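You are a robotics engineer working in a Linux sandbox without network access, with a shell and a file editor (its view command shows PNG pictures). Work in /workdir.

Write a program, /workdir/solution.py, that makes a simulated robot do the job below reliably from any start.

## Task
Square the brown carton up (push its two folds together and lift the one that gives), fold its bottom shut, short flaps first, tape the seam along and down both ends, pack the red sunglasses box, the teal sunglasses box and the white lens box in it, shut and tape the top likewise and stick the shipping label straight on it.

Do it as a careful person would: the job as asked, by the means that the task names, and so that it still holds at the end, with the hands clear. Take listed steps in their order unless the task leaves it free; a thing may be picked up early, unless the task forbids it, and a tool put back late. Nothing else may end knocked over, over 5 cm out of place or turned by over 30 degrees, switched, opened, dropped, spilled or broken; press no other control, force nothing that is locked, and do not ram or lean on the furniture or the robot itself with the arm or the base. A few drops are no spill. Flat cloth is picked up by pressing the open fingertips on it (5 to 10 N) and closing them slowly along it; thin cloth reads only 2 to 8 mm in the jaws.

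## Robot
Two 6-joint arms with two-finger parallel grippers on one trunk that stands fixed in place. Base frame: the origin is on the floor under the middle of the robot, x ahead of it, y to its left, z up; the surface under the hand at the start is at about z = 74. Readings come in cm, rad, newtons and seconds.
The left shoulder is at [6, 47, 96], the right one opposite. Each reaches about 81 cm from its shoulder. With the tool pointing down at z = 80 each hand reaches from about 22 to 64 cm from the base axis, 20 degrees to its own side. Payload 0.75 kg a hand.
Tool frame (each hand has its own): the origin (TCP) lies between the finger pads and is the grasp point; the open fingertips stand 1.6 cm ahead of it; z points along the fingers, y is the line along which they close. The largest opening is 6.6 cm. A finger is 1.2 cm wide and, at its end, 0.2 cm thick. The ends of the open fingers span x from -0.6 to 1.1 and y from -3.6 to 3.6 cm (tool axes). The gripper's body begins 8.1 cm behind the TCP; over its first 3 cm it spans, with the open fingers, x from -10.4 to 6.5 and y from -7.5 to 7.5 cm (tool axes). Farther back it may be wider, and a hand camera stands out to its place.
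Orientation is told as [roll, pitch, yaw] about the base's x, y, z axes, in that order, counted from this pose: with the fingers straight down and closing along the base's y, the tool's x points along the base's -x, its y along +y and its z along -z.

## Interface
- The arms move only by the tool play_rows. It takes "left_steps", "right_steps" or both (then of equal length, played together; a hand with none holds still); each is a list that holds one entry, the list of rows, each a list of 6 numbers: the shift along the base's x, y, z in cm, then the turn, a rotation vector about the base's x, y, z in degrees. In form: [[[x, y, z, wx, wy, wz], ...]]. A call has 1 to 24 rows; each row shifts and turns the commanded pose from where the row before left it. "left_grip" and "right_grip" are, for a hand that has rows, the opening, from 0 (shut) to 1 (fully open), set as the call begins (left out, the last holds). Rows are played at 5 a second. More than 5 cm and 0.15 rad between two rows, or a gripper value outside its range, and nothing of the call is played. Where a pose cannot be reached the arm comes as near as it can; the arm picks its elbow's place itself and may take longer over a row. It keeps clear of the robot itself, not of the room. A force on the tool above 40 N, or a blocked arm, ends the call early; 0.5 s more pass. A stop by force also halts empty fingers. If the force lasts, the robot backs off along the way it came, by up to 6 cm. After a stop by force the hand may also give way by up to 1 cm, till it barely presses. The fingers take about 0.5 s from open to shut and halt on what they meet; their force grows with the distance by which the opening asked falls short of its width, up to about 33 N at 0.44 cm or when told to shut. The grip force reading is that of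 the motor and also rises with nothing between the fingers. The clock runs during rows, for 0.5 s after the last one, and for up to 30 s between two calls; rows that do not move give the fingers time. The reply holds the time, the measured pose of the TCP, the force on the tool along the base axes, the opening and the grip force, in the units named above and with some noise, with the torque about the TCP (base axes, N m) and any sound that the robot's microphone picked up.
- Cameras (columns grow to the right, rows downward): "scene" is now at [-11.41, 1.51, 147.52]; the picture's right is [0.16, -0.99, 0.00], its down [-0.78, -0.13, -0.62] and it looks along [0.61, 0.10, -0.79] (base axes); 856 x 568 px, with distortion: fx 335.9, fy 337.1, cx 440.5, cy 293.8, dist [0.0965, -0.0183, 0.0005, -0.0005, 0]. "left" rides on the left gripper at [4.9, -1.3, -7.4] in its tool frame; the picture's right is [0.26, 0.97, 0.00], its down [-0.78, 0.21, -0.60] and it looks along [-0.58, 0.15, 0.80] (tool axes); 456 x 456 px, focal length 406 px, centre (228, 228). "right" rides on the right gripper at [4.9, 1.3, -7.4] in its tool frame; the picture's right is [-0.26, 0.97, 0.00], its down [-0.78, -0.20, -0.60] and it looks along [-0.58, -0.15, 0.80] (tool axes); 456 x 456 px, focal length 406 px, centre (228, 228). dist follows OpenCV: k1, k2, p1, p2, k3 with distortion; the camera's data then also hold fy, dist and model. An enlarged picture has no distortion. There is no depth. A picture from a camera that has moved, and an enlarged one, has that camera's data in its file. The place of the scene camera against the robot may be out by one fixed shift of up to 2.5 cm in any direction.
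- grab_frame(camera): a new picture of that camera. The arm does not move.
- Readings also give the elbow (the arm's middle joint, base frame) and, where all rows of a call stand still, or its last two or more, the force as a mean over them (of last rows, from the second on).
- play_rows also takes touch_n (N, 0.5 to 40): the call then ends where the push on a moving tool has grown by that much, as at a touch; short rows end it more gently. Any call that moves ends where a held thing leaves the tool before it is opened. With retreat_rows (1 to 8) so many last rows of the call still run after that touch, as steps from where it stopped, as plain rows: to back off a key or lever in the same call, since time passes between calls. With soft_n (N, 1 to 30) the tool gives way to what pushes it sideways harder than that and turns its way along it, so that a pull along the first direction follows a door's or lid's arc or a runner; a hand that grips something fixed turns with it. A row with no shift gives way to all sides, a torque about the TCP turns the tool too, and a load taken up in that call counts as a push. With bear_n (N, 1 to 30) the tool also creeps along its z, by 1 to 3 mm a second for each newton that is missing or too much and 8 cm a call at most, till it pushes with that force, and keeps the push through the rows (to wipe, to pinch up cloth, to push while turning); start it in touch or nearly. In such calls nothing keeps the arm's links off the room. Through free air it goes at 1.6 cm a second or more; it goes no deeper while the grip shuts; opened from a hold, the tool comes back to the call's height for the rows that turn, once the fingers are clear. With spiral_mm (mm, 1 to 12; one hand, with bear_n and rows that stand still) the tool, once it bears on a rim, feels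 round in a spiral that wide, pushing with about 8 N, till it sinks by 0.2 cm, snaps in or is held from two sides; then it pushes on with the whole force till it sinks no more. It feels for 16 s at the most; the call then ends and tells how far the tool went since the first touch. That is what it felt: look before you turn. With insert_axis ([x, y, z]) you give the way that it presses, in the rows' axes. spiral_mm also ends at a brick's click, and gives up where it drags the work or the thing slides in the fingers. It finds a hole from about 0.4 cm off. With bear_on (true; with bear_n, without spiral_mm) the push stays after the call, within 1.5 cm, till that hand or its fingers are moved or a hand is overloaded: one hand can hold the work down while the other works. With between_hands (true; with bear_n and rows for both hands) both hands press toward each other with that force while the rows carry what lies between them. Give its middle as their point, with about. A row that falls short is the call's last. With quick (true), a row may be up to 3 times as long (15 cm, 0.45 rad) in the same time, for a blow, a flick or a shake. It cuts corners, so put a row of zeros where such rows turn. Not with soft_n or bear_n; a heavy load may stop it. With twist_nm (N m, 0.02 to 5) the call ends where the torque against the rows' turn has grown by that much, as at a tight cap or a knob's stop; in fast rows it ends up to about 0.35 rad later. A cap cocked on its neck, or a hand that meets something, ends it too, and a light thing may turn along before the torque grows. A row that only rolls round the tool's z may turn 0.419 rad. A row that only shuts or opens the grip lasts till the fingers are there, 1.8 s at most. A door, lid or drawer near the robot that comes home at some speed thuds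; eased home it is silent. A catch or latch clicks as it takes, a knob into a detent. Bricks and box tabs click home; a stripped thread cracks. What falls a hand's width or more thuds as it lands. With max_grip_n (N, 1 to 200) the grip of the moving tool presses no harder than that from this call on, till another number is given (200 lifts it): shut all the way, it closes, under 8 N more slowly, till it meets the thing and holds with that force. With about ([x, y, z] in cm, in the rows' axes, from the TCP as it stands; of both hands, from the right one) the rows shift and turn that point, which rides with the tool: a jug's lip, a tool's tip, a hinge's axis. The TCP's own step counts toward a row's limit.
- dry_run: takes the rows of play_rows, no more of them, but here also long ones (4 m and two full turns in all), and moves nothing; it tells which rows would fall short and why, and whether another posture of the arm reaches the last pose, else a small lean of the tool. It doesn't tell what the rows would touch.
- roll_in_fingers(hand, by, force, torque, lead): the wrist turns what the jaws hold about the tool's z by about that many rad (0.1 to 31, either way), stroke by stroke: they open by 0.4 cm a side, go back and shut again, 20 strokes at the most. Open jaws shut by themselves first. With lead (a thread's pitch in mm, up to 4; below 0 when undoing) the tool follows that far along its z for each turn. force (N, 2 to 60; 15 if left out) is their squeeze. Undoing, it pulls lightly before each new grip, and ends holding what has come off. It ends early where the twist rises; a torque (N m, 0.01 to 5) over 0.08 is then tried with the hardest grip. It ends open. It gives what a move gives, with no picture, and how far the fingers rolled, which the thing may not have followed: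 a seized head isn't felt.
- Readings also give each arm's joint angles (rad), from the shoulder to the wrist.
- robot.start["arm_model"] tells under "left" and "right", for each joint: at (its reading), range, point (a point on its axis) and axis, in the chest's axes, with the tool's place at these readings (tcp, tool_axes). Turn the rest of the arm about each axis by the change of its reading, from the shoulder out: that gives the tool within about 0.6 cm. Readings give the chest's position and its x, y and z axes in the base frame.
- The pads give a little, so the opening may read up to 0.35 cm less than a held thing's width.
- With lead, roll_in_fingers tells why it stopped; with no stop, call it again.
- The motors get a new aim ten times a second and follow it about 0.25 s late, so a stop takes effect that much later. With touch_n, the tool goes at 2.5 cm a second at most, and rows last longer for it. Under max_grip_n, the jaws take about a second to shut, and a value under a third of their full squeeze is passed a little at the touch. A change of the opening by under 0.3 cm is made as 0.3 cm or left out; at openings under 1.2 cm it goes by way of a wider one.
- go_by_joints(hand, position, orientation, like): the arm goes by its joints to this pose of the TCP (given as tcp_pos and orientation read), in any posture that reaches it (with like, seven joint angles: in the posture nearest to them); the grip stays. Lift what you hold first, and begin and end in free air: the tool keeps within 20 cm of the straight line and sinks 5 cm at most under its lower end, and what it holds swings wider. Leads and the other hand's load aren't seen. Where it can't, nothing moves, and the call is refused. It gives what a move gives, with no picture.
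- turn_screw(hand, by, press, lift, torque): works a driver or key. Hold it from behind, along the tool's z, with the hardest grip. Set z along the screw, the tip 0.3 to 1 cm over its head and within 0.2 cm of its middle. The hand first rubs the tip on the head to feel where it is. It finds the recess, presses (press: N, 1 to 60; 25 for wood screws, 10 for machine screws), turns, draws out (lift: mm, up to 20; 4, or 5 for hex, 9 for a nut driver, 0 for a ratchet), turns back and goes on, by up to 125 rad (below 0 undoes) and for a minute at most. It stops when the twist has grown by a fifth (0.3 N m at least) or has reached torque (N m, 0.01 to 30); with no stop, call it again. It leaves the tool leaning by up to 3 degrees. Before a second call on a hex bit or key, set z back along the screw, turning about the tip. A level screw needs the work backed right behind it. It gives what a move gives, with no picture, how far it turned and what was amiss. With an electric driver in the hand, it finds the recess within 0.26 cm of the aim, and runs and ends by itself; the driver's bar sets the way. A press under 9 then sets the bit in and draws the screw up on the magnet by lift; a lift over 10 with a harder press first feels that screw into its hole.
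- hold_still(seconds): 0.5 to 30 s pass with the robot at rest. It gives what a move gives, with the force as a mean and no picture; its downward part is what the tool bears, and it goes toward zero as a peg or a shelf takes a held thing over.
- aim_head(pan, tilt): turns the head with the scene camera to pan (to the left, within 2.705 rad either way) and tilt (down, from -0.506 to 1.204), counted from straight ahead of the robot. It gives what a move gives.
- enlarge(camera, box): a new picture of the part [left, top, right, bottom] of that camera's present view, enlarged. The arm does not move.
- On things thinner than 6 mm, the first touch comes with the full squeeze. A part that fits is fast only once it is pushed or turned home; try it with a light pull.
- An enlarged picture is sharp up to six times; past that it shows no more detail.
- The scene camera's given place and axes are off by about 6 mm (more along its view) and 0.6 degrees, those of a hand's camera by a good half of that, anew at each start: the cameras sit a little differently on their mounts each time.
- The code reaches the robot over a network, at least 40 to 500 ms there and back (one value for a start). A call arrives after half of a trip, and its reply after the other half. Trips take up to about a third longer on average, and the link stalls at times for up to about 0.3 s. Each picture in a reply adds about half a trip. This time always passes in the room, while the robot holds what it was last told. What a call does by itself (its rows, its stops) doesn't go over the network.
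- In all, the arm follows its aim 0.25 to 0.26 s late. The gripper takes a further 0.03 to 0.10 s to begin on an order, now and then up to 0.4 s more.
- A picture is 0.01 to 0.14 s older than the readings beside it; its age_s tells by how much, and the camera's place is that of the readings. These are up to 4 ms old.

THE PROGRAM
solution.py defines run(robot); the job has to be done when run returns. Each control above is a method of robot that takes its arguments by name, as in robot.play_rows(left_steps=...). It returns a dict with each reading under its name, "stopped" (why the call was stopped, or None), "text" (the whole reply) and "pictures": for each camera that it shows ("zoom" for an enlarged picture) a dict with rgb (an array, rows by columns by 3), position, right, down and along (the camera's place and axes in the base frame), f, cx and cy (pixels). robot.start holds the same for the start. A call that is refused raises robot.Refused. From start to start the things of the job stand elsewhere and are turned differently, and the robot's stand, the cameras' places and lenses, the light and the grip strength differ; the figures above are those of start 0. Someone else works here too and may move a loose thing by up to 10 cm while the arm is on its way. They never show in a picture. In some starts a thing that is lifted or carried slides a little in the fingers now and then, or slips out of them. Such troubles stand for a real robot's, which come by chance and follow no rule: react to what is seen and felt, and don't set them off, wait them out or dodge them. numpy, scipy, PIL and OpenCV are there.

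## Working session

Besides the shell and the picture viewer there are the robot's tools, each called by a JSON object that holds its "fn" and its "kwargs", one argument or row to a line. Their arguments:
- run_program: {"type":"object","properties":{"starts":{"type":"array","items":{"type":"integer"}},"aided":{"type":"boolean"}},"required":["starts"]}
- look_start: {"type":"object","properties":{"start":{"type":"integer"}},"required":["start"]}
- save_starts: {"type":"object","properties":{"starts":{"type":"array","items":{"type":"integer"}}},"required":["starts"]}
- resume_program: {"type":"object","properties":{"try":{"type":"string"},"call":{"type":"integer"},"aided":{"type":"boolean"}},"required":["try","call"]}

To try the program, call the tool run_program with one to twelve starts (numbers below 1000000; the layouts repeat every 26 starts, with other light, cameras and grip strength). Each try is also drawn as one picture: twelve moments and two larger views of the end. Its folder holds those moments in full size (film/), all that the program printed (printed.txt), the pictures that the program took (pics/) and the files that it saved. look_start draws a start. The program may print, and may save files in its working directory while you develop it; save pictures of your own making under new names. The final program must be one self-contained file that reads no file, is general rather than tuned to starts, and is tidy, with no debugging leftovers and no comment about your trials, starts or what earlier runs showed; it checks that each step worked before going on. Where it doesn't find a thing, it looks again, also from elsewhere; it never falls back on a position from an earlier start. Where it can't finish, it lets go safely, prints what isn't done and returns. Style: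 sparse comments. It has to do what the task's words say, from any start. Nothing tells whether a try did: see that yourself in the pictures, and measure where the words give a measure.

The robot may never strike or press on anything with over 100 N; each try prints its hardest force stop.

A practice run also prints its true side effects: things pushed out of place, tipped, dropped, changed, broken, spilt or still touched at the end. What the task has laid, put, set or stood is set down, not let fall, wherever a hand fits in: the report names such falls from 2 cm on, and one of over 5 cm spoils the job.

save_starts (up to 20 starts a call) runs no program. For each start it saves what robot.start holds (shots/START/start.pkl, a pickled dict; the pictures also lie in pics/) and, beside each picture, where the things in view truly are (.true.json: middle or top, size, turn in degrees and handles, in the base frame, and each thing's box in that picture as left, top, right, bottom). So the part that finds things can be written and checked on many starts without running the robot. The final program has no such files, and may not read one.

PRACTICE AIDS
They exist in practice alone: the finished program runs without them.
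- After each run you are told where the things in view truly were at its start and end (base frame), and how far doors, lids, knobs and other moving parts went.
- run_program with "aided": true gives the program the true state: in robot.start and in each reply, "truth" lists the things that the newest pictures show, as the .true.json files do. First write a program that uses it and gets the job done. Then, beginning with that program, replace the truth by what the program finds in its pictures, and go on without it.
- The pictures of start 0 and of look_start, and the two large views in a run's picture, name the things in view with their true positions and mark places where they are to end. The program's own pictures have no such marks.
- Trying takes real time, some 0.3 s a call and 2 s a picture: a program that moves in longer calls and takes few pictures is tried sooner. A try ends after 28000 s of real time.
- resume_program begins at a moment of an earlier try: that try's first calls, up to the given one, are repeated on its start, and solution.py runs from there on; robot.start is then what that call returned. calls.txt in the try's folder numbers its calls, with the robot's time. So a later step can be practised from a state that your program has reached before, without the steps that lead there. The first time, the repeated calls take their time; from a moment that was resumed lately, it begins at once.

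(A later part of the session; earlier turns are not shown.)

{"fn": "run_program", "kwargs": {
  "starts": [1,3,15,16,23,10],
  "aided": true
}}

```text
start 1: the program ran to its end; ended at 478 s after 241 calls; force stops 2, the hardest at 58 N; side effects: parcel label on the floor; picture: runs/104_start1/film.png
truly, at the start (base frame, cm): brown carton middle [34.7, -12.3, 74.2], turned -76.0 degrees; red sunglasses box middle [41.1, 8.3, 76.1], turned 13.0 degrees; brown carton inside top [30.4, -13.4, 82.8], turned -76.0 degrees; teal sunglasses box middle [43.6, 19.9, 76.1], turned 9.0 degrees; white lens box middle [59.5, 5.6, 76.0], turned -164.0 degrees; shipping label middle [58.3, 22.5, 81.5], turned -93.0 degrees; brown carton left wall middle [33.9, -8.9, 74.9], turned to 2.0 degrees (shut 90.0, open 0.0); brown carton left bottom flap middle [25.2, -11.1, 74.9], turned to 0.0 degrees (shut 90.0, open 0.0); brown carton front bottom flap middle [25.6, -14.6, 74.2], turned to 0.0 degrees (shut 90.0, open 0.0); brown carton left top flap middle [42.6, -6.7, 74.9], turned to 0.0 degrees (shut 90.0, open 0.0); brown carton back wall middle [39.0, -28.7, 75.2], turned to 178.0 degrees (shut 90.0, open 0.0); brown carton back bottom flap middle [29.9, -31.1, 75.2], turned to 0.0 degrees (shut 90.0, open 0.0); brown carton front top flap middle [43.8, -10.0, 74.2], turned to 0.0 degrees (shut 90.0, open 0.0); brown carton back top flap middle [48.1, -26.4, 75.2], turned to 0.0 degrees (shut 90.0, open 0.0); label feeder middle [60.9, 22.4, 77.7], turned -93.0 degrees
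truly, at the end (base frame, cm): brown carton middle [34.4, -12.2, 74.2], turned -74.0 degrees; red sunglasses box middle [41.1, 8.3, 76.1], turned 13.0 degrees; brown carton inside top [30.2, -13.4, 82.8], turned -74.0 degrees; teal sunglasses box middle [43.6, 19.9, 76.1], turned 9.0 degrees; white lens box middle [59.5, 5.6, 76.0], turned -164.0 degrees; shipping label middle [23.5, 46.8, 0.0], turned 15.0 degrees; red tape gun middle [46.8, -54.1, 76.9], turned -15.0 degrees; brown carton right bottom flap middle [31.5, -34.4, 74.5], turned to -0.0 degrees (shut 90.0, open 0.0); brown carton back bottom flap middle [30.1, -31.1, 75.2], turned to 0.0 degrees (shut 90.0, open 0.0); brown carton back wall middle [39.2, -28.5, 75.2], turned to 178.0 degrees (shut 90.0, open 0.0)
truly, parts that move: brown carton left wall turns from 90 (shut) to 0 (open) degrees: 2 at the start, 2 to 2 on the way, 2 at the end; brown carton left bottom flap turns from 90 (shut) to 0 (open) degrees: 0 at the start, 0 to 0 on the way, 0 at the end; brown carton front bottom flap turns from 90 (shut) to 0 (open) degrees: 0 at the start, 0 to 0 on the way, 0 at the end; brown carton left top flap turns from 90 (shut) to 0 (open) degrees: 0 at the start, 0 to 0 on the way, 0 at the end; brown carton back wall turns from 90 (shut) to 0 (open) degrees: 178 at the start, 178 to 178 on the way, 178 at the end; brown carton back bottom flap turns from 90 (shut) to 0 (open) degrees: 0 at the start, 0 to 0 on the way, 0 at the end; brown carton front top flap turns from 90 (shut) to 0 (open) degrees: 0 at the start, 0 to 0 on the way, 0 at the end; brown carton back top flap turns from 90 (shut) to 0 (open) degrees: 0 at the start, 0 to 0 on the way, 0 at the end

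start 3: the program ran to its end; ended at 453 s after 218 calls; force stops 1, the hardest at 40 N; side effects: parcel label on the floor; picture: runs/104_start3/film.png
truly, at the start (base frame, cm): brown carton middle [36.1, -19.7, 74.2], turned -96.0 degrees; red sunglasses box middle [41.6, 1.4, 76.1], turned -11.0 degrees; brown carton inside top [31.7, -19.2, 82.8], turned -96.0 degrees; teal sunglasses box middle [32.8, 22.2, 76.1], turned 84.0 degrees; white lens box middle [60.5, -5.2, 76.0], turned 81.0 degrees; shipping label middle [50.1, 18.3, 81.5], turned -101.0 degrees; brown carton left wall middle [36.5, -16.2, 74.9], turned to 2.0 degrees (shut 90.0, open 0.0); brown carton left top flap middle [45.4, -17.2, 74.9], turned to 0.0 degrees (shut 90.0, open 0.0); brown carton left bottom flap middle [27.6, -15.2, 74.9], turned to 0.0 degrees (shut 90.0, open 0.0); brown carton front top flap middle [45.4, -20.7, 74.2], turned to 0.0 degrees (shut 90.0, open 0.0); brown carton front bottom flap middle [26.8, -18.6, 74.2], turned to 0.0 degrees (shut 90.0, open 0.0); brown carton back wall middle [34.2, -36.6, 75.2], turned to 178.0 degrees (shut 90.0, open 0.0); brown carton back top flap middle [43.6, -37.6, 75.2], turned to 0.0 degrees (shut 90.0, open 0.0); brown carton back bottom flap middle [24.9, -35.5, 75.2], turned to 0.0 degrees (shut 90.0, open 0.0); label feeder middle [52.7, 17.8, 77.7], turned -101.0 degrees; carton leaflet middle [76.3, -23.7, 87.3], turned -88.0 degrees
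truly, at the end (base frame, cm): brown carton middle [35.9, -18.9, 74.2], turned -95.0 degrees; red sunglasses box middle [41.6, 1.4, 76.1], turned -11.0 degrees; brown carton inside top [31.5, -18.5, 82.8], turned -95.0 degrees; teal sunglasses box middle [32.8, 22.2, 76.1], turned 84.0 degrees; white lens box middle [60.5, -5.2, 76.0], turned 81.0 degrees; shipping label middle [25.7, 54.8, 0.0], turned 15.0 degrees; brown carton right wall middle [34.3, -39.3, 74.5], turned to 2.0 degrees (shut 90.0, open 0.0); brown carton back bottom flap middle [25.2, -35.1, 75.2], turned to -0.0 degrees (shut 90.0, open 0.0); brown carton back wall middle [34.6, -35.8, 75.2], turned to 178.0 degrees (shut 90.0, open 0.0); red tape gun middle [45.4, -58.1, 76.9], turned -10.0 degrees; brown carton right top flap middle [43.2, -40.0, 74.5], turned to -0.1 degrees (shut 90.0, open 0.0); brown carton back top flap middle [43.9, -36.5, 75.1], turned to 0.4 degrees (shut 90.0, open 0.0)
truly, parts that move: brown carton left wall turns from 90 (shut) to 0 (open) degrees: 2 at the start, 2 to 2 on the way, 2 at the end; brown carton left top flap turns from 90 (shut) to 0 (open) degrees: 0 at the start, 0 to 0.1 on the way, 0.1 at the end; brown carton left bottom flap turns from 90 (shut) to 0 (open) degrees: 0 at the start, 0 to 0 on the way, 0 at the end; brown carton front top flap turns from 90 (shut) to 0 (open) degrees: 0 at the start, 0 to 0.1 on the way, 0.1 at the end; brown carton front bottom flap turns from 90 (shut) to 0 (open) degrees: 0 at the start, 0 to 0.1 on the way, 0.1 at the end; brown carton back wall turns from 90 (shut) to 0 (open) degrees: 178 at the start, 178 to 178 on the way, 178 at the end; brown carton back top flap turns from 90 (shut) to 0 (open)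 degrees: 0 at the start, 0 to 0.4 on the way, 0.4 at the end; brown carton back bottom flap turns from 90 (shut) to 0 (open) degrees: 0 at the start, 0 to 0 on the way, -0 at the end

start 15: the program ran to its end; ended at 540 s after 248 calls; force stops 3, the hardest at 57 N; side effects: parcel label is still touched; picture: runs/104_start15/film.png
truly, at the start (base frame, cm): red sunglasses box middle [33.4, 19.5, 76.1], turned -2.0 degrees; brown carton inside top [35.4, -1.0, 82.8], turned -90.0 degrees; teal sunglasses box middle [35.8, 29.2, 76.1], turned 3.0 degrees; white lens box middle [46.1, 19.8, 76.0], turned 89.0 degrees; shipping label middle [55.9, 29.0, 81.5], turned -90.0 degrees; label feeder middle [58.5, 29.0, 77.7], turned -90.0 degrees; brown carton front bottom flap middle [30.5, -1.0, 74.2], turned to 0.0 degrees (shut 90.0, open 0.0); brown carton left bottom flap middle [30.9, 2.5, 74.9], turned to 0.0 degrees (shut 90.0, open 0.0); brown carton back bottom flap middle [30.5, -18.0, 75.2], turned to 0.0 degrees (shut 90.0, open 0.0); brown carton left wall middle [39.9, 2.5, 74.9], turned to 2.0 degrees (shut 90.0, open 0.0); brown carton back wall middle [39.9, -18.0, 75.2], turned to 178.0 degrees (shut 90.0, open 0.0); brown carton left top flap middle [48.9, 2.5, 74.9], turned to 0.0 degrees (shut 90.0, open 0.0); brown carton front top flap middle [49.3, -1.0, 74.2], turned to 0.0 degrees (shut 90.0, open 0.0); brown carton back top flap middle [49.3, -18.0, 75.2], turned to 0.0 degrees (shut 90.0, open 0.0)
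truly, at the end (base frame, cm): brown carton middle [39.4, -0.6, 74.2], turned -87.0 degrees; red sunglasses box middle [33.4, 19.5, 76.1], turned -2.0 degrees; brown carton inside top [34.9, -0.9, 82.8], turned -87.0 degrees; teal sunglasses box middle [36.0, 29.1, 76.1], turned 3.0 degrees; white lens box middle [46.1, 19.8, 76.0], turned 89.0 degrees; shipping label middle [26.3, 49.0, 102.0], turned 1.0 degrees; red tape gun middle [42.8, -42.1, 76.9], turned 30.0 degrees; brown carton right bottom flap middle [31.4, -21.5, 74.5], turned to -0.0 degrees (shut 90.0, open 0.0)
truly, parts that move: brown carton front bottom flap turns from 90 (shut) to 0 (open) degrees: 0 at the start, 0 to 0 on the way, 0 at the end; brown carton left bottom flap turns from 90 (shut) to 0 (open) degrees: 0 at the start, 0 to 0 on the way, 0 at the end; brown carton back bottom flap turns from 90 (shut) to 0 (open) degrees: 0 at the start, 0 to 0 on the way, 0 at the end; brown carton left wall turns from 90 (shut) to 0 (open) degrees: 2 at the start, 2 to 2 on the way, 2 at the end; brown carton back wall turns from 90 (shut) to 0 (open) degrees: 178 at the start, 178 to 178 on the way, 178 at the end; brown carton left top flap turns from 90 (shut) to 0 (open) degrees: 0 at the start, 0 to 0 on the way, 0 at the end; brown carton front top flap turns from 90 (shut) to 0 (open) degrees: 0 at the start, 0 to 0 on the way, 0 at the end; brown carton back top flap turns from 90 (shut) to 0 (open) degrees: 0 at the start, 0 to 0 on the way, 0 at the end

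start 16: the program ran to its end; ended at 545 s after 244 calls; force stops 2, the hardest at 50 N; side effects: none; picture: runs/104_start16/film.png
truly, at the start (base frame, cm): red sunglasses box middle [35.2, -4.5, 76.1], turned 25.0 degrees; brown carton inside top [35.4, -26.0, 82.8], turned -90.0 degrees; teal sunglasses box middle [33.2, 14.0, 76.1], turned -87.0 degrees; white lens box middle [60.0, -8.6, 76.0], turned 116.0 degrees; shipping label middle [55.9, 4.0, 81.5], turned -90.0 degrees; brown carton back wall middle [39.9, -43.0, 75.2], turned to 178.0 degrees (shut 90.0, open 0.0); brown carton left wall middle [39.9, -22.5, 74.9], turned to 2.0 degrees (shut 90.0, open 0.0); brown carton front bottom flap middle [30.5, -26.0, 74.2], turned to 0.0 degrees (shut 90.0, open 0.0); brown carton back bottom flap middle [30.5, -43.0, 75.2], turned to 0.0 degrees (shut 90.0, open 0.0); brown carton left bottom flap middle [30.9, -22.5, 74.9], turned to 0.0 degrees (shut 90.0, open 0.0); brown carton front top flap middle [49.3, -26.0, 74.2], turned to 0.0 degrees (shut 90.0, open 0.0); brown carton back top flap middle [49.3, -43.0, 75.2], turned to 0.0 degrees (shut 90.0, open 0.0); brown carton left top flap middle [48.9, -22.5, 74.9], turned to 0.0 degrees (shut 90.0, open 0.0); label feeder middle [58.5, 4.0, 77.7], turned -90.0 degrees; red tape gun middle [42.3, -67.1, 76.9], turned 10.0 degrees; carton leaflet middle [77.3, -34.5, 87.3], turned -90.0 degrees
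truly, at the end (base frame, cm): brown carton middle [39.9, -26.0, 74.2], turned -90.0 degrees; red sunglasses box middle [35.2, -4.5, 76.1], turned 25.0 degrees; brown carton inside top [35.4, -26.0, 82.8], turned -90.0 degrees; teal sunglasses box middle [33.2, 14.0, 76.1], turned -87.0 degrees; white lens box middle [60.0, -8.6, 76.0], turned 116.0 degrees; shipping label middle [53.8, 4.3, 81.4], turned -93.0 degrees; brown carton right bottom flap middle [30.9, -46.5, 74.5], turned to -0.0 degrees (shut 90.0, open 0.0); brown carton back bottom flap middle [30.5, -43.0, 75.2], turned to 0.0 degrees (shut 90.0, open 0.0); brown carton back wall middle [39.9, -43.0, 75.2], turned to 178.0 degrees (shut 90.0, open 0.0); red tape gun middle [42.7, -68.8, 76.9], turned -6.0 degrees; brown carton back top flap middle [49.3, -43.0, 75.2], turned to 0.0 degrees (shut 90.0, open 0.0); brown carton front bottom flap middle [30.5, -26.0, 74.2], turned to 0.0 degrees (shut 90.0, open 0.0); brown carton left bottom flap middle [30.9, -22.5, 74.9], turned to 0.0 degrees (shut 90.0, open 0.0)
truly, parts that move: brown carton back wall turns from 90 (shut) to 0 (open) degrees: 178 at the start, 178 to 178 on the way, 178 at the end; brown carton left wall turns from 90 (shut) to 0 (open) degrees: 2 at the start, 2 to 2 on the way, 2 at the end; brown carton front bottom flap turns from 90 (shut) to 0 (open) degrees: 0 at the start, 0 to 0 on the way, 0 at the end; brown carton back bottom flap turns from 90 (shut) to 0 (open) degrees: 0 at the start, 0 to 0 on the way, 0 at the end; brown carton left bottom flap turns from 90 (shut) to 0 (open) degrees: 0 at the start, 0 to 0 on the way, 0 at the end; brown carton front top flap turns from 90 (shut) to 0 (open) degrees: 0 at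 the start, 0 to 0 on the way, 0 at the end; brown carton back top flap turns from 90 (shut) to 0 (open) degrees: 0 at the start, 0 to 0 on the way, 0 at the end; brown carton left top flap turns from 90 (shut) to 0 (open) degrees: 0 at the start, 0 to 0 on the way, 0 at the end

start 23: the program ran to its end; ended at 479 s after 230 calls; force stops 0; side effects: parcel label is still touched; picture: runs/104_start23/film.png
truly, at the start (base frame, cm): brown carton middle [39.9, -15.5, 74.2], turned -62.0 degrees; red sunglasses box middle [37.3, 9.1, 76.1], turned 1.0 degrees; brown carton inside top [36.0, -17.6, 82.8], turned -62.0 degrees; teal sunglasses box middle [37.7, 20.9, 76.1], turned -173.0 degrees; white lens box middle [55.9, 12.9, 76.0], turned -172.0 degrees; shipping label middle [68.7, 14.3, 81.5], turned -121.0 degrees; brown carton left wall middle [38.3, -12.4, 74.9], turned to 2.0 degrees (shut 90.0, open 0.0); brown carton left bottom flap middle [30.3, -16.6, 74.9], turned to 0.0 degrees (shut 90.0, open 0.0); brown carton left top flap middle [46.3, -8.2, 74.9], turned to 0.0 degrees (shut 90.0, open 0.0); brown carton front bottom flap middle [31.6, -19.9, 74.2], turned to 0.0 degrees (shut 90.0, open 0.0); brown carton front top flap middle [48.2, -11.2, 74.2], turned to 0.0 degrees (shut 90.0, open 0.0); label feeder middle [70.9, 12.9, 77.7], turned -121.0 degrees; brown carton back wall middle [47.8, -30.6, 75.2], turned to 178.0 degrees (shut 90.0, open 0.0); brown carton back bottom flap middle [39.5, -34.9, 75.2], turned to 0.0 degrees (shut 90.0, open 0.0); brown carton back top flap middle [56.1, -26.2, 75.2], turned to 0.0 degrees (shut 90.0, open 0.0)
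truly, at the end (base frame, cm): brown carton middle [39.9, -15.5, 74.2], turned -62.0 degrees; red sunglasses box middle [37.3, 9.1, 76.1], turned 1.0 degrees; brown carton inside top [36.0, -17.6, 82.8], turned -62.0 degrees; teal sunglasses box middle [37.7, 20.9, 76.1], turned -173.0 degrees; white lens box middle [55.9, 12.9, 76.0], turned -172.0 degrees; shipping label middle [26.4, 52.1, 101.5], turned 5.0 degrees; brown carton back bottom flap middle [39.5, -34.9, 75.2], turned to 0.0 degrees (shut 90.0, open 0.0); brown carton back wall middle [47.8, -30.6, 75.2], turned to 178.0 degrees (shut 90.0, open 0.0)
truly, parts that move: brown carton left wall turns from 90 (shut) to 0 (open) degrees: 2 at the start, 2 to 2 on the way, 2 at the end; brown carton left bottom flap turns from 90 (shut) to 0 (open) degrees: 0 at the start, 0 to 0 on the way, 0 at the end; brown carton left top flap turns from 90 (shut) to 0 (open) degrees: 0 at the start, 0 to 0 on the way, 0 at the end; brown carton front bottom flap turns from 90 (shut) to 0 (open) degrees: 0 at the start, 0 to 0 on the way, 0 at the end; brown carton front top flap turns from 90 (shut) to 0 (open) degrees: 0 at the start, 0 to 0 on the way, 0 at the end; brown carton back wall turns from 90 (shut) to 0 (open) degrees: 178 at the start, 178 to 178 on the way, 178 at the end; brown carton back bottom flap turns from 90 (shut) to 0 (open) degrees: 0 at the start, 0 to 0 on the way, 0 at the end; brown carton back top flap turns from 90 (shut) to 0 (open) degrees: 0 at the start, 0 to 0 on the way, 0 at the end

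start 10: the program ran to its end; ended at 467 s after 234 calls; force stops 1, the hardest at 55 N; side effects: parcel label is still touched; picture: runs/104_start10/film.png
truly, at the start (base frame, cm): brown carton middle [41.5, -16.8, 74.2], turned -64.0 degrees; red sunglasses box middle [39.6, 10.4, 76.1], turned 24.0 degrees; brown carton inside top [37.5, -18.7, 82.8], turned -64.0 degrees; teal sunglasses box middle [40.3, 24.4, 76.1], turned 176.0 degrees; white lens box middle [60.5, 2.2, 76.0], turned 22.0 degrees; shipping label middle [62.9, 14.1, 81.5], turned -83.0 degrees; brown carton left wall middle [40.0, -13.6, 74.9], turned to 2.0 degrees (shut 90.0, open 0.0); brown carton left bottom flap middle [31.9, -17.5, 74.9], turned to 0.0 degrees (shut 90.0, open 0.0); brown carton front bottom flap middle [33.1, -20.9, 74.2], turned to 0.0 degrees (shut 90.0, open 0.0); brown carton left top flap middle [48.1, -9.7, 74.9], turned to 0.0 degrees (shut 90.0, open 0.0); brown carton front top flap middle [50.0, -12.7, 74.2], turned to 0.0 degrees (shut 90.0, open 0.0); brown carton back wall middle [48.9, -32.1, 75.2], turned to 178.0 degrees (shut 90.0, open 0.0); brown carton back bottom flap middle [40.5, -36.1, 75.2], turned to 0.0 degrees (shut 90.0, open 0.0); brown carton back top flap middle [57.4, -28.0, 75.2], turned to 0.0 degrees (shut 90.0, open 0.0); label feeder middle [65.5, 14.4, 77.7], turned -83.0 degrees; red tape gun middle [49.2, -54.6, 76.9], turned 16.0 degrees
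truly, at the end (base frame, cm): brown carton middle [41.5, -16.8, 74.2], turned -64.0 degrees; red sunglasses box middle [43.9, 10.4, 76.1], turned 23.0 degrees; brown carton inside top [37.5, -18.7, 82.8], turned -64.0 degrees; teal sunglasses box middle [40.3, 24.4, 76.1], turned 176.0 degrees; white lens box middle [60.5, 2.2, 76.0], turned 22.0 degrees; shipping label middle [27.4, 51.9, 101.5], turned 0.0 degrees; red tape gun middle [47.1, -70.5, 78.9], turned 158.0 degrees; brown carton back bottom flap middle [40.5, -36.1, 75.2], turned to 0.0 degrees (shut 90.0, open 0.0); brown carton back wall middle [48.9, -32.1, 75.2], turned to 178.0 degrees (shut 90.0, open 0.0)
truly, parts that move: brown carton left wall turns from 90 (shut) to 0 (open) degrees: 2 at the start, 2 to 2 on the way, 2 at the end; brown carton left bottom flap turns from 90 (shut) to 0 (open) degrees: 0 at the start, 0 to 0 on the way, 0 at the end; brown carton front bottom flap turns from 90 (shut) to 0 (open) degrees: 0 at the start, 0 to 0 on the way, 0 at the end; brown carton left top flap turns from 90 (shut) to 0 (open) degrees: 0 at the start, 0 to 0 on the way, 0 at the end; brown carton front top flap turns from 90 (shut) to 0 (open) degrees: 0 at the start, 0 to 0 on the way, 0 at the end; brown carton back wall turns from 90 (shut) to 0 (open) degrees: 178 at the start, 178 to 178 on the way, 178 at the end; brown carton back bottom flap turns from 90 (shut) to 0 (open) degrees: 0 at the start, 0 to 0 on the way, 0 at the end; brown carton back top flap turns from 90 (shut) to 0 (open) degrees: 0 at the start, 0 to 0 on the way, 0 at the end
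```

```bash
cd /workdir && for s in 1 3 10 15 16 23; do echo == $s; grep -v -E "^ +(MARK|LOOK|table|plan|fit|show|resid|calib)" runs/104_start$s/notes.txt | grep -E "HELD|AGAIN|LAID|TROUBLE|SEEN|in hand|gap gun" | cut -c1-190; grep STOP runs/104_start$s/log.txt | cut -c1-200; done
```

```text
== 1
   in hand [ 0.17 -0.42 -2.    5.8 ] 15.604082712273259 0.7412193774266645
   HELD 122 got None hand yaw -19.4 gap 0.03 | truth rel [ 4.6 -0.3 -0.6] -110.0 11 [90.7, 92.7]
   in hand [-0.39 -0.29 10.65  7.24] 12.047492895001707 0.6765342861357713
   AGAIN 134 got None hand yaw -4.0 gap 0.03 | truth rel [ 4.8  0.7 -0.7] -82.0 12 [90.6, 92.9]
   gap gun 2.24
   TROUBLE make stopped in row 19 (right hand): the force on the tool passed its limit at 58 N (the readings are from after the stop); the commanded pose is now the measured one
   SEEN 161 (array([ 32. , -55.6,  78.9]), 130, -90, 20.6) | truth [32.2, -54.5, 82.7] 139.0 90
   gap gun 2.38
   SEEN 176 (array([ 49. , -51.9,  76.9]), 13, 0, 0) | truth [50.0, -52.1, 76.9] 12.0 0
   gap gun 2.24
   SEEN 187 (array([ 44.4, -53.4,  76.9]), 8, 0, 0) | truth [45.4, -53.8, 76.9] 10.0 0
   gap gun 2.24
   TROUBLE make stopped in row 16 (right hand): the force on the tool passed its limit at 48 N (the readings are from after the stop); the commanded pose is now the measured one
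   SEEN 209 (array([ 41.1, -65.4,  78.9]), 140, -90, 20.6) | truth [41.5, -65.4, 78.9] 140.0 90
   gap gun 4.54
   TROUBLE 215 stopped in row 4 (right hand): the held thing left the tool; the commanded pose is now the measured one
   SEEN 225 (array([ 40.4, -64.4,  78.9]), 141, -90, 20.6) | truth [40.8, -64.4, 78.9] 141.0 90
   gap gun 3.4
   SEEN 241 (array([ 45.8, -53.7,  76.9]), -15, 0, 0) | truth [46.8, -54.1, 76.9] -15.0 0
94 play_ {'touch_n': 7} L d[-0.1 -0.  -7.1] tip[44.6 29.6 74.2] F[-2. -1.  4.] g0.0 STOP stopped in row 13 (left hand): the force on the tool changed by as much as was asked; the commanded pose now li
95 play_ {'touch_n': 12} L d[-0.  -0.  -4.2] tip[44.7 29.6 74.2] F[-1. -1.  6.] g0.0 STOP stopped in row 4 (left hand): the force on the tool changed by as much as was asked; the commanded pose now li
101 play_ {'touch_n': 7} R d[-0.   0.1 -7.1] tip[ 36.3 -48.5  74.2] F[-4. -1. 10.] g0.0 STOP stopped in row 12 (right hand): the force on the tool changed by as much as was asked; the commanded pose n
102 play_ {'touch_n': 12} R d[-0.   0.1 -4. ] tip[ 36.3 -48.5  74.2] F[-2.  0.  6.] g0.0 STOP stopped in row 4 (right hand): the force on the tool changed by as much as was asked; the commanded pose n
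150 play_  R d[-15.5 -11.1 -18.6] tip[ 37.5 -64.1  90.7] F[-1. -4. 12.] g6.5 STOP stopped in row 19 (right hand): the force on the tool passed its limit at 58 N (the readings are from after the stop);
198 play_  R d[-12.3 -12.4 -20.1] tip[ 37.9 -64.8  90.8] F[-1. -2. 10.] g6.5 STOP stopped in row 16 (right hand): the force on the tool passed its limit at 48 N (the readings are from after the stop);
215 play_  R d[-4.   8.5  2. ] tip[ 44.8 -67.9  77.3] F[-1.  1. -2.] g3.4 STOP stopped in row 4 (right hand): the held thing left the tool; the commanded pose is now the measured one 
== 3
   in hand [-0.59 -0.1  -4.19  6.25] 16.74799255255332 0.8247128068896411
   HELD 122 got None hand yaw -19.2 gap 0.03 | truth rel [ 3.9 -0.2 -0.9] -111.0 11 [90.4, 92.3]
   in hand [-0.07  0.16 10.12  8.4 ] 16.531588214111185 0.9176578443122422
   AGAIN 134 got None hand yaw -4.1 gap 0.03 | truth rel [ 4.3  1.2 -0.8] -83.0 12 [90.5, 92.6]
   gap gun 2.18
   TROUBLE make stopped in row 9 (right hand): the force on the tool passed its limit at 40 N (the readings are from after the stop); the commanded pose is now the measured one
   SEEN 161 (array([ 58.9, -48.3,  78.9]), -14, -90, 20.6) | truth [58.6, -47.2, 79.2] -14.0 90
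   gap gun 4.21
   SEEN 174 (array([ 46.3, -56.5,  76.9]), 12, 0, 0) | truth [47.6, -56.5, 76.9] 13.0 0
   gap gun 2.18
   SEEN 190 (array([ 45.1, -66.9,  76.9]), 56, 180, 0) | truth [46.0, -66.8, 76.8] 59.0 174
   gap gun 2.18
   SEEN 206 (array([ 41.8, -62.9,  76.9]), 49, 0, 0) | truth [43.0, -62.9, 76.9] 49.0 0
   gap gun 2.18
   SEEN 218 (array([ 44.1, -57.9,  76.9]), -11, 0, 0) | truth [45.4, -58.1, 76.9] -10.0 0
93 play_ {'touch_n': 7} L d[ 0.   0.1 -7.1] tip[40.5 10.4 74.1] F[-2.  2.  4.] g0.0 STOP stopped in row 13 (left hand): the force on the tool changed by as much as was asked; the commanded pose now li
94 play_ {'touch_n': 12} L d[ 0.   0.  -4.1] tip[40.7 10.2 74.1] F[ 0. -0.  2.] g0.0 STOP stopped in row 5 (left hand): the force on the tool changed by as much as was asked; the commanded pose now li
100 play_ {'touch_n': 7} R d[ 0.   0.1 -7.1] tip[ 38.5 -62.8  74.2] F[-2.  2.  8.] g0.0 STOP stopped in row 11 (right hand): the force on the tool changed by as much as was asked; the commanded pose n
101 play_ {'touch_n': 12} R d[ 0.   0.1 -4.5] tip[ 38.6 -62.8  74.3] F[-1.  1.  4.] g0.0 STOP stopped in row 4 (right hand): the force on the tool changed by as much as was asked; the commanded pose n
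151 play_  R d[  1.2   6.5 -14.6] tip[ 56.2 -47.3  89.5] F[3. 1. 4.] g5.4 STOP stopped in row 9 (right hand): the force on the tool passed its limit at 40 N (the readings are from after the stop); the
== 10
   in hand [-0.32  0.07 -0.91  5.7 ] 16.33260952306632 0.9192624934473143
   HELD 120 got None hand yaw -4.6 gap 0.0 | truth rel [ 3.8 -0.1 -0.9] -96.0 10 [90.6, 92.4]
   in hand [  0.14   0.08 -11.51  -8.42] 18.751861707696065 0.7547327884635227
   AGAIN 132 got (array([ 1.4, -0. ,  0. ]), -16.2) hand yaw -4.6 gap 0.0 | truth rel [ 3.8 -0.4 -0.9] -101.0 11 [90.4, 92.4]
   TROUBLE label 138 a pose is out of reach
   gap gun 2.17
   SEEN 167 (array([ 25.4, -82.7,  76.9]), -143, 0, 0) | truth [23.7, -84.1, 76.9] -143.0 0
   gap gun 2.23
   SEEN 182 (array([ 50.6, -53.6,  76.9]), 13, 0, 0) | truth [50.0, -54.0, 76.9] 13.0 0
   gap gun 2.2
   TROUBLE make stopped in row 15 (right hand): the force on the tool passed its limit at 55 N (the readings are from after the stop); the commanded pose is now the measured one
   SEEN 207 (array([ 33.7, -65. ,  78.9]), 132, -90, 20.6) | truth [35.5, -65.9, 82.7] 161.0 90
   TROUBLE 231 the tape gun isn't to be seen
91 play_ {'touch_n': 7} L d[-0.2  0.2 -7. ] tip[32.  17.1 74.1] F[-2.  1.  5.] g0.0 STOP stopped in row 9 (left hand): the force on the tool changed by as much as was asked; the commanded pose now lie
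92 play_ {'touch_n': 12} L d[-0.2  0.1 -5.3] tip[32.  17.1 74.1] F[-1. -0.  3.] g0.0 STOP stopped in row 4 (left hand): the force on the tool changed by as much as was asked; the commanded pose now li
98 play_ {'touch_n': 7} R d[-0.1 -0.3 -7.1] tip[ 38.3 -53.3  73.9] F[-2. -0.  7.] g0.0 STOP stopped in row 13 (right hand): the force on the tool changed by as much as was asked; the commanded pose no
99 play_ {'touch_n': 12} R d[-0.  -0.1 -3.7] tip[ 38.3 -53.3  73.9] F[-0.  2.  5.] g0.0 STOP stopped in row 4 (right hand): the force on the tool changed by as much as was asked; the commanded pose no
193 play_  R d[ -8.  -12.5 -21.9] tip[ 42.8 -72.4  91.1] F[ 1. -3. 12.] g6.6 STOP stopped in row 15 (right hand): the force on the tool passed its limit at 55 N (the readings are from after the stop);
210 play_ {'touch_n': 9} R d[-0.  -0.1 -6.2] tip[ 36.9 -68.2  82.5] F[-0.  0. -1.] g6.6 STOP stopped in row 5 (right hand): the force on the tool changed by as much as was asked; the commanded pose no
211 play_ {'touch_n': 14} R d[-0.  -0.1 -6.3] tip[ 37.2 -68.4  82.3] F[-1. -0.  1.] g6.6 STOP stopped in row 6 (right hand): the force on the tool changed by as much as was asked; the commanded pose n
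== 15
   in hand [-0.51  0.28 -0.32 -0.78] 16.563483196505512 0.8279842290835475
   HELD 129 got None hand yaw -19.2 gap 0.03 | truth rel [ 4.4  0.7 -0.6] -108.0 10 [90.6, 92.4]
   in hand [-0.4   0.55 -9.55  3.91] 16.080837599874748 0.7301491238757073
   AGAIN 141 got None hand yaw -3.9 gap 0.03 | truth rel [ 4.5 -0.1 -0.6] -101.0 11 [90.6, 92.4]
   gap gun 2.18
   TROUBLE make stopped in row 11 (right hand): the force on the tool passed its limit at 46 N (the readings are from after the stop); the commanded pose is now the measured one
   SEEN 173 (array([ 41.6, -40.6,  78.9]), 38, -90, 20.6) | truth [43.7, -38.6, 82.7] 34.0 90
   SEEN 184 (array([ 33.7, -46.3,  78.9]), 37, -90, 20.6) | truth [34.4, -46.1, 78.9] 38.0 90
   gap gun 4.22
   SEEN 196 (array([ 41.2, -42.1,  76.9]), 0, 0, 0) | truth [42.5, -42.1, 76.9] 0.0 0
   gap gun 2.18
   TROUBLE make stopped in row 16 (right hand): the force on the tool passed its limit at 51 N (the readings are from after the stop); the commanded pose is now the measured one
   SEEN 218 (array([ 38.1, -44.2,  78.9]), 141, -90, 20.6) | truth [38.5, -43.0, 82.7] 149.0 90
   TROUBLE 222 stopped in row 2 (right hand): the force on the tool passed its limit at 57 N (the readings are from after the stop); the commanded pose is now the measured one
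   SEEN 233 (array([ 51.4, -44.1,  78.9]), 174, -90, 20.6) | truth [52.2, -43.9, 78.9] 174.0 90
   gap gun 4.35
   SEEN 248 (array([ 41.7, -42.2,  76.9]), 30, 0, 0) | truth [42.8, -42.1, 76.9] 30.0 0
100 play_ {'touch_n': 7} L d[ 0.   0.2 -7.2] tip[40.9 40.5 74.1] F[ 1. -0.  2.] g0.0 STOP stopped in row 10 (left hand): the force on the tool changed by as much as was asked; the commanded pose now l
101 play_ {'touch_n': 12} L d[ 0.   0.1 -4.8] tip[40.9 40.5 74.1] F[0. 0. 3.] g0.0 STOP stopped in row 4 (left hand): the force on the tool changed by as much as was asked; the commanded pose now lies
107 play_ {'touch_n': 7} R d[-0.2  0.3 -7. ] tip[ 32.3 -34.5  74.3] F[-1. -1.  8.] g0.0 STOP stopped in row 12 (right hand): the force on the tool changed by as much as was asked; the commanded pose n
108 play_ {'touch_n': 12} R d[-0.1  0.2 -4.2] tip[ 32.3 -34.6  74.3] F[0. 0. 5.] g0.0 STOP stopped in row 3 (right hand): the force on the tool changed by as much as was asked; the commanded pose now 
158 play_  R d[ -9.2  11.8 -20.8] tip[ 39.1 -42.9  91.9] F[-1.  0.  7.] g5.1 STOP stopped in row 11 (right hand): the force on the tool passed its limit at 46 N (the readings are from after the stop);
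177 play_ {'touch_n': 9} R d[-0.1  0.2 -6. ] tip[ 38.2 -43.8  80.8] F[-0. -1.  5.] g6.6 STOP stopped in row 8 (right hand): the force on the tool changed by as much as was asked; the commanded pose no
178 play_ {'touch_n': 14} R d[-0.1  0.2 -5. ] tip[ 38.3 -43.8  80.8] F[-2.  0. -0.] g6.6 STOP stopped in row 4 (right hand): the force on the tool changed by as much as was asked; the commanded pose n
207 play_  R d[-12.  -13.4 -20.1] tip[ 40.2 -53.   91.3] F[-0. -2.  8.] g5.7 STOP stopped in row 16 (right hand): the force on the tool passed its limit at 51 N (the readings are from after the stop);
222 play_  R d[-0.5 -0.1 -1.4] tip[ 44.4 -47.4  84.5] F[-1. -0.  1.] g6.6 STOP stopped in row 2 (right hand): the force on the tool passed its limit at 57 N (the readings are from after the stop); the
== 16
   in hand [  1.46  -1.44 -11.94   2.4 ] 10.415412854447048 0.5446357310036478
   HELD 126 got None hand yaw -4.8 gap 0.0 | truth rel [ 16.   -2.5 -11.2] -93.0 0 [81.2, 81.6]
   in hand [-0.32  0.93 -3.38  3.15] -1.0489333778384942 0.14693921930625367
   AGAIN 138 got None hand yaw -95.2 gap 0.0 | truth rel [ 16.2  17.3 -11.2] -93.0 0 [81.2, 81.6]
   gap gun 2.18
   TROUBLE make stopped in row 19 (right hand): the force on the tool passed its limit at 50 N (the readings are from after the stop); the commanded pose is now the measured one
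   SEEN 167 (array([ 31. , -65.6,  78.9]), 152, -90, 20.6) | truth [33.5, -67.8, 82.7] 154.0 90
   gap gun 5.46
   SEEN 182 (array([ 29.2, -68.3,  78.9]), 18, -90, 20.6) | truth [29.0, -68.7, 78.5] 25.0 90
   gap gun 3.42
   SEEN 196 (array([ 42.9, -66.9,  76.9]), -7, 0, 0) | truth [42.8, -67.4, 76.9] -7.0 0
   gap gun 2.18
   TROUBLE make stopped in row 13 (right hand): the force on the tool passed its limit at 44 N (the readings are from after the stop); the commanded pose is now the measured one
   SEEN 218 (array([ 30.4, -67. ,  78.6]), 153, 90, 6.9) | truth [33.1, -68.5, 82.7] 159.0 90
   SEEN 229 (array([ 37.4, -70.5,  78.9]), 151, -90, 20.6) | truth [36.9, -70.6, 78.9] 151.0 90
   gap gun 3.38
   SEEN 244 (array([ 42.9, -68.2,  76.9]), -6, 0, 0) | truth [42.7, -68.8, 76.9] -6.0 0
95 play_ {'touch_n': 7} L d[-0.1  0.1 -7.1] tip[44.   9.4 74. ] F[-2.  1.  2.] g0.0 STOP stopped in row 12 (left hand): the force on the tool changed by as much as was asked; the commanded pose now li
96 play_ {'touch_n': 12} L d[-0.   0.1 -4.4] tip[44.1  9.3 74. ] F[-1.  1.  5.] g0.0 STOP stopped in row 6 (left hand): the force on the tool changed by as much as was asked; the commanded pose now li
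102 play_ {'touch_n': 7} R d[-0.1 -0.  -7.1] tip[ 32.  -63.1  74.1] F[-0.  1.  7.] g0.0 STOP stopped in row 12 (right hand): the force on the tool changed by as much as was asked; the commanded pose n
103 play_ {'touch_n': 12} R d[-0.  -0.  -4.2] tip[ 32.  -63.1  74.1] F[-1.  2.  8.] g0.0 STOP stopped in row 3 (right hand): the force on the tool changed by as much as was asked; the commanded pose n
119 play_  L d[-4.3  0.2  2.2] tip[47.1  4.7 80.2] F[-1.  1.  1.] g0.0 STOP stopped in row 9 (left hand): the held thing left the tool; the commanded pose is now the measured one 
154 play_  R d[-14.5 -11.8 -18.5] tip[ 34.7 -77.2  91.6] F[ 1. -1. 10.] g5.8 STOP stopped in row 19 (right hand): the force on the tool passed its limit at 50 N (the readings are from after the stop);
206 play_  R d[ -8.5 -10.  -20.6] tip[ 34.9 -78.6  91.8] F[ 1. -1.  8.] g5.7 STOP stopped in row 13 (right hand): the force on the tool passed its limit at 44 N (the readings are from after the stop);
222 play_ {'touch_n': 9} R d[-0.  -0.  -6.2] tip[ 35.1 -69.8  77.4] F[-1. -1.  8.] g6.6 STOP stopped in row 11 (right hand): the force on the tool changed by as much as was asked; the commanded pose n
223 play_ {'touch_n': 14} R d[-0.   0.  -3.9] tip[ 35.5 -70.1  77.5] F[-1. -0.  6.] g6.6 STOP stopped in row 5 (right hand): the force on the tool changed by as much as was asked; the commanded pose n
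== 23
   in hand [-0.09 -0.33 -0.63  6.46] 15.069036042061136 0.7471958378853438
   HELD 125 got None hand yaw -49.8 gap 0.04 | truth rel [ 3.6 -1.4 -0.6] -141.0 11 [91.0, 93.3]
   in hand [-0.66 -0.92 15.14  2.81] 14.579211641034918 0.6757144537524626
   AGAIN 139 got None hand yaw -4.8 gap 0.04 | truth rel [ 3.6 -0.3 -0.7] -89.0 11 [90.7, 93.0]
   gap gun 2.18
   SEEN 161 (array([ 52.2, -78.6,  76.9]), -105, 0, 0) | truth [51.1, -78.8, 76.9] -105.0 0
   gap gun 2.18
   SEEN 174 (array([ 55.6, -61.1,  76.9]), -14, 0, 0) | truth [55.5, -61.5, 76.9] -14.0 0
   gap gun 2.18
   SEEN 186 (array([ 57.8, -54.2,  76.9]), -14, 0, 0) | truth [57.7, -54.5, 76.9] -14.0 0
   gap gun 2.18
   SEEN 204 (array([ 40.2, -75.4,  76.9]), -131, 0, 0) | truth [39.6, -75.9, 76.9] -131.0 0
   gap gun 2.26
   SEEN 218 (array([ 52.1, -60.2,  76.9]), -13, 0, 0) | truth [51.9, -60.5, 76.9] -13.0 0
   gap gun 2.18
   SEEN 230 (array([ 57.9, -54.2,  76.9]), -15, 0, 0) | truth [57.8, -54.6, 76.9] -15.0 0
95 play_ {'touch_n': 7} L d[-0.   0.  -7.1] tip[54.2 24.1 74.1] F[-5.  2.  6.] g0.0 STOP stopped in row 12 (left hand): the force on the tool changed by as much as was asked; the commanded pose now li
96 play_ {'touch_n': 12} L d[-0.   0.  -4.3] tip[54.4 24.  74.1] F[ 1. -1.  3.] g0.0 STOP stopped in row 5 (left hand): the force on the tool changed by as much as was asked; the commanded pose now li
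102 play_ {'touch_n': 7} R d[-0.  -0.  -7.1] tip[ 51.1 -48.4  74. ] F[-4.  0.  7.] g0.0 STOP stopped in row 12 (right hand): the force on the tool changed by as much as was asked; the commanded pose n
103 play_ {'touch_n': 12} R d[-0.  -0.  -4.1] tip[ 51.2 -48.4  74. ] F[-0. -0.  4.] g0.0 STOP stopped in row 4 (right hand): the force on the tool changed by as much as was asked; the commanded pose n
```

```bash
cd /workdir && sed -n 118,146p src/20_things.py; grep -n "def gun" -A32 src/40_eye.py | sed -n 1,48p; tail -22 runs/104_start10/notes.txt | cut -c1-150; cat tmp/g5.py
```

```text
ROLLER, ROLLER_RADIUS = vec(14.2, -5.1, 0), 1.3

# The gun's head sinks in the fingers until its handle rests against the hand.
GUN_GRIP, GUN_TAKEN, GUN_HELD = vec(-4.2, -1.7, -0.5), leaning(0, 37, 180), leaning(0, 49, 180)
GUN_HOLD = vec(-0.8, -0.3, -2, 0)


def gun_skin():
    """Spots on the gun: place, normal times area, and 1 for the orange tape or 0 for red."""
    spots = [(*(vec(x, -1.7, 0) + k * out + t * along), *(k * area * unit(out)), 0) for x in np.linspace(-14.7, -3.7, 10) for k, t in product((-1, 1), repeat=2)
             for out, along, area in ((1.15 * EY, 0.9 * EZ, 2.0), (1.6 * EZ, 0.65 * EY, 1.4))]
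    for middle, radius, count in ((vec(3.8, 1, 0), 5.35, 24), (ROLLER, ROLLER_RADIUS, 6)):
        spots += [(*(middle + radius * heading(t) + z * EZ), *(2.2 * heading(t)), 1) for t in range(0, 360, 360 // count) for z in (-1.8, 0, 1.8)]
    for k, (radius, count, area, tape) in product((1, -1), ((4.7, 24, 1.9, 1), (3.1, 12, 2.5, 0), (1.4, 6, 2.3, 0))):
        spots += [(*(vec(3.8, 1, 2.4 * k) + radius * heading(t)), 0, 0, k * area, tape) for t in range(0, 360, 360 // count)]
    return np.array(spots)


# The ways in which the gun comes to rest: its roll about the handle, and the rise of its head.
GUN_SKIN, GUN_RESTS = gun_skin(), ((0, 0), (-90, 20.6), (90, 6.9), (180, 0))


def resting_gun(p, yaw, roll=0, rise=0):
    gun = Item(p, yaw, GUN)
    gun.axes, gun.roll, gun.rise = gun.axes @ turn(EY, -rise) @ turn(EX, roll), roll, rise
    gun.centre[2] = TABLE + 0.5 * abs(cos(roll)) - (GUN_SKIN[:, :3] @ gun.axes[2]).min()
    return gun


187:    def gun(self, view, K):
188-        """The tape gun, however it lies."""
189-        for p in self.spots(view, view.colour("orange") * ~self.behind(view, K), TABLE + 4, 7)[:4]:
190-            close = self.closer(view, p, 22)
191-            match = SkinMatch(close, p, self.behind(close, K))
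192-            fits = [self.fit_gun(match, p, rest) for rest in GUN_RESTS]
193-            score, share, gun = max(fits, key=lambda f: f[0])
194-            note("gun", gun.centre, round(gun.yaw, 1), gun.roll, [(round(f[0]), round(f[1], 2)) for f in fits])
195-            if share > 0.35 and score > 33:
196-                error = self.hub_error(close, gun)
197-                gun.centre += error * (norm(error) < 1.5)
198-                return gun
199-        return None
200-
201:    def gun_held(self, hold):
202-        """How the gun sits in the right hand."""
203-        p, R = self.rig.pose("right")
204-
205-        def shape(holds):
206-            middles, axes = gun_in_hand(holds)
207-            return p + middles @ R.T, R @ axes
208-
209-        middle, axes = shape(hold)
210-        view = self.zoom(middle + axes @ (7, -1, 0), 14)
211-        match = GunMatch(view, middle, "red", 2, np.zeros(view.rgb.shape[:2], bool))
212-        seen, _, share = match.search(shape, hold, (0.8, 0.5, 5, 6))
213-        note("held", seen, share)
214-        return seen if share > 0.58 and np.abs(seen[2:]).max() < 25 else hold
215-
216-    @staticmethod
217-    def fit_box(match, name, guess, spread, size):
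218-        q, score, share = match.search(lambda q: box_panels(q, size, TABLE, name != "white"), guess, spread, 600)
219-        return score * (1.06 if tuple(size) == BOXES[name] else 1), share, Item(q, q[2], size)
220-
221-    def boxes(self, view, names, avoid, K):
222-        """The boxes on the table, on whichever face they lie."""
223-        found = {}
224-        before = self.shape(K)(self.row(K)[None])[0][0] if K.corner > 14 else ()
225-        match = Match(view, vec(45, 10, TABLE), "red", 0.4, self.arms(view), before)
226-        for name in names:
227-            x, y, z = BOXES[name]
228-            likeness = view.colour(name)
229-            match.colour = 0.4 * (2 * likeness - 1)
230-            fits = [self.fit_box(match, name, (p[0], p[1], 0), (x / 10, x / 10, 60), BOXES[name]) for p in self.spots(view, likeness, TABLE + 3.5, (x + y) / 2.5, avoid)]
231-            for _, _, item in sorted(fits, key=lambda f: -f[0])[:2]:
232-                close = self.closer(view, item.centre, x / 2 + 5)
233-                fine = Match(close, item.centre, name, 0.4, self.arms(close), before)
   SEEN 182 (array([ 50.6, -53.6,  76.9]), 13, 0, 0) | truth [50.0, -54.0, 76.9] 13.0 0
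   gun [ 51.23 -53.99  76.9 ] 13.2 0 [(97, 0.61), (19, 0.11), (11, 0.09), (48, 0.41)]
   plan right 1.81 (-5, -14, 0, 0, 1, 0)
   reach [ 0.03 -0.07 -0.1 ]
   gap gun 2.2
   TROUBLE make stopped in row 15 (right hand): the force on the tool passed its limit at 55 N (the readings are from after the stop); the commanded p
   gun [ 37.19 -68.89  78.92] 137.1 -90 [(-19, -0.13), (16, 0.18), (4, 0.04), (0, -0.0)]
   gun [ 36.82 -68.59  78.92] 136.7 -90 [(-45, -0.31), (15, 0.17), (-13, -0.12), (-25, -0.28)]
   gun [ 26.96 -70.3   76.9 ] 106.5 180 [(-72, -0.52), (-55, -0.64), (-63, -0.63), (-26, -0.29)]
   plan right 2.0 
   gun [ 33.66 -64.96  78.92] 131.9 -90 [(9, 0.09), (39, 0.44), (26, 0.25), (20, 0.25)]
   SEEN 207 (array([ 33.7, -65. ,  78.9]), 132, -90, 20.6) | truth [35.5, -65.9, 82.7] 161.0 90
   plan right 2.0 (0.7, 0, -45.0, -5.5, 15, -1, 0)
   reach [ 0.44 -0.24  4.98]
   gun [ 48.3  -70.35  78.92] 157.8 -90 [(-34, -0.29), (27, 0.29), (-7, -0.09), (-4, -0.05)]
   gun [  8.86 -85.71  78.6 ] 32.3 90 [(-23, -0.69), (-56, -0.65), (-17, -0.55), (-43, -0.67)]
   plan right 2.0 
   gun [ 40.47 -77.16  78.92] 86.6 -90 [(0, 0.0), (11, 0.21), (8, 0.34), (7, 0.1)]
   plan right 2.0 
   plan right 2.0 
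   plan right 2.0 
   TROUBLE 231 the tape gun isn't to be seen
exec(open('/workdir/tmp/off.py').read())
import re
def test(run,m):
    j=from_mark(run,m); lines=open('/workdir/runs/%s/log.txt'%run).read().splitlines()
    c=next(int(l.split()[0]) for l in lines if re.match(r"\d+ grab_ \{'camera': 'scene",l) and int(l.split()[0])>m)
    v=shot(run,c,j); p=v.on_plane(v.size/2,TABLE+4); match=SkinMatch(v,p,np.zeros(v.rgb.shape[:2],bool))
    fits=[Eye.fit_gun(match,p,r) for r in GUN_RESTS]; g=max(fits,key=lambda f:f[0])[2]
    print(run,m,c,g.centre,round(g.yaw),g.roll,[(round(f[0]),round(f[1],2)) for f in fits])
for m in (978,997,1015,1036): test('103_start15',m)
for s,n in ((13,400),(18,888)):
    run='103_start%d'%s; ms=[m for m in marks(run,'tape') if m>n][:1]+marks(run,'tidy')[:1]
    for m in ms: test(run,m)
```

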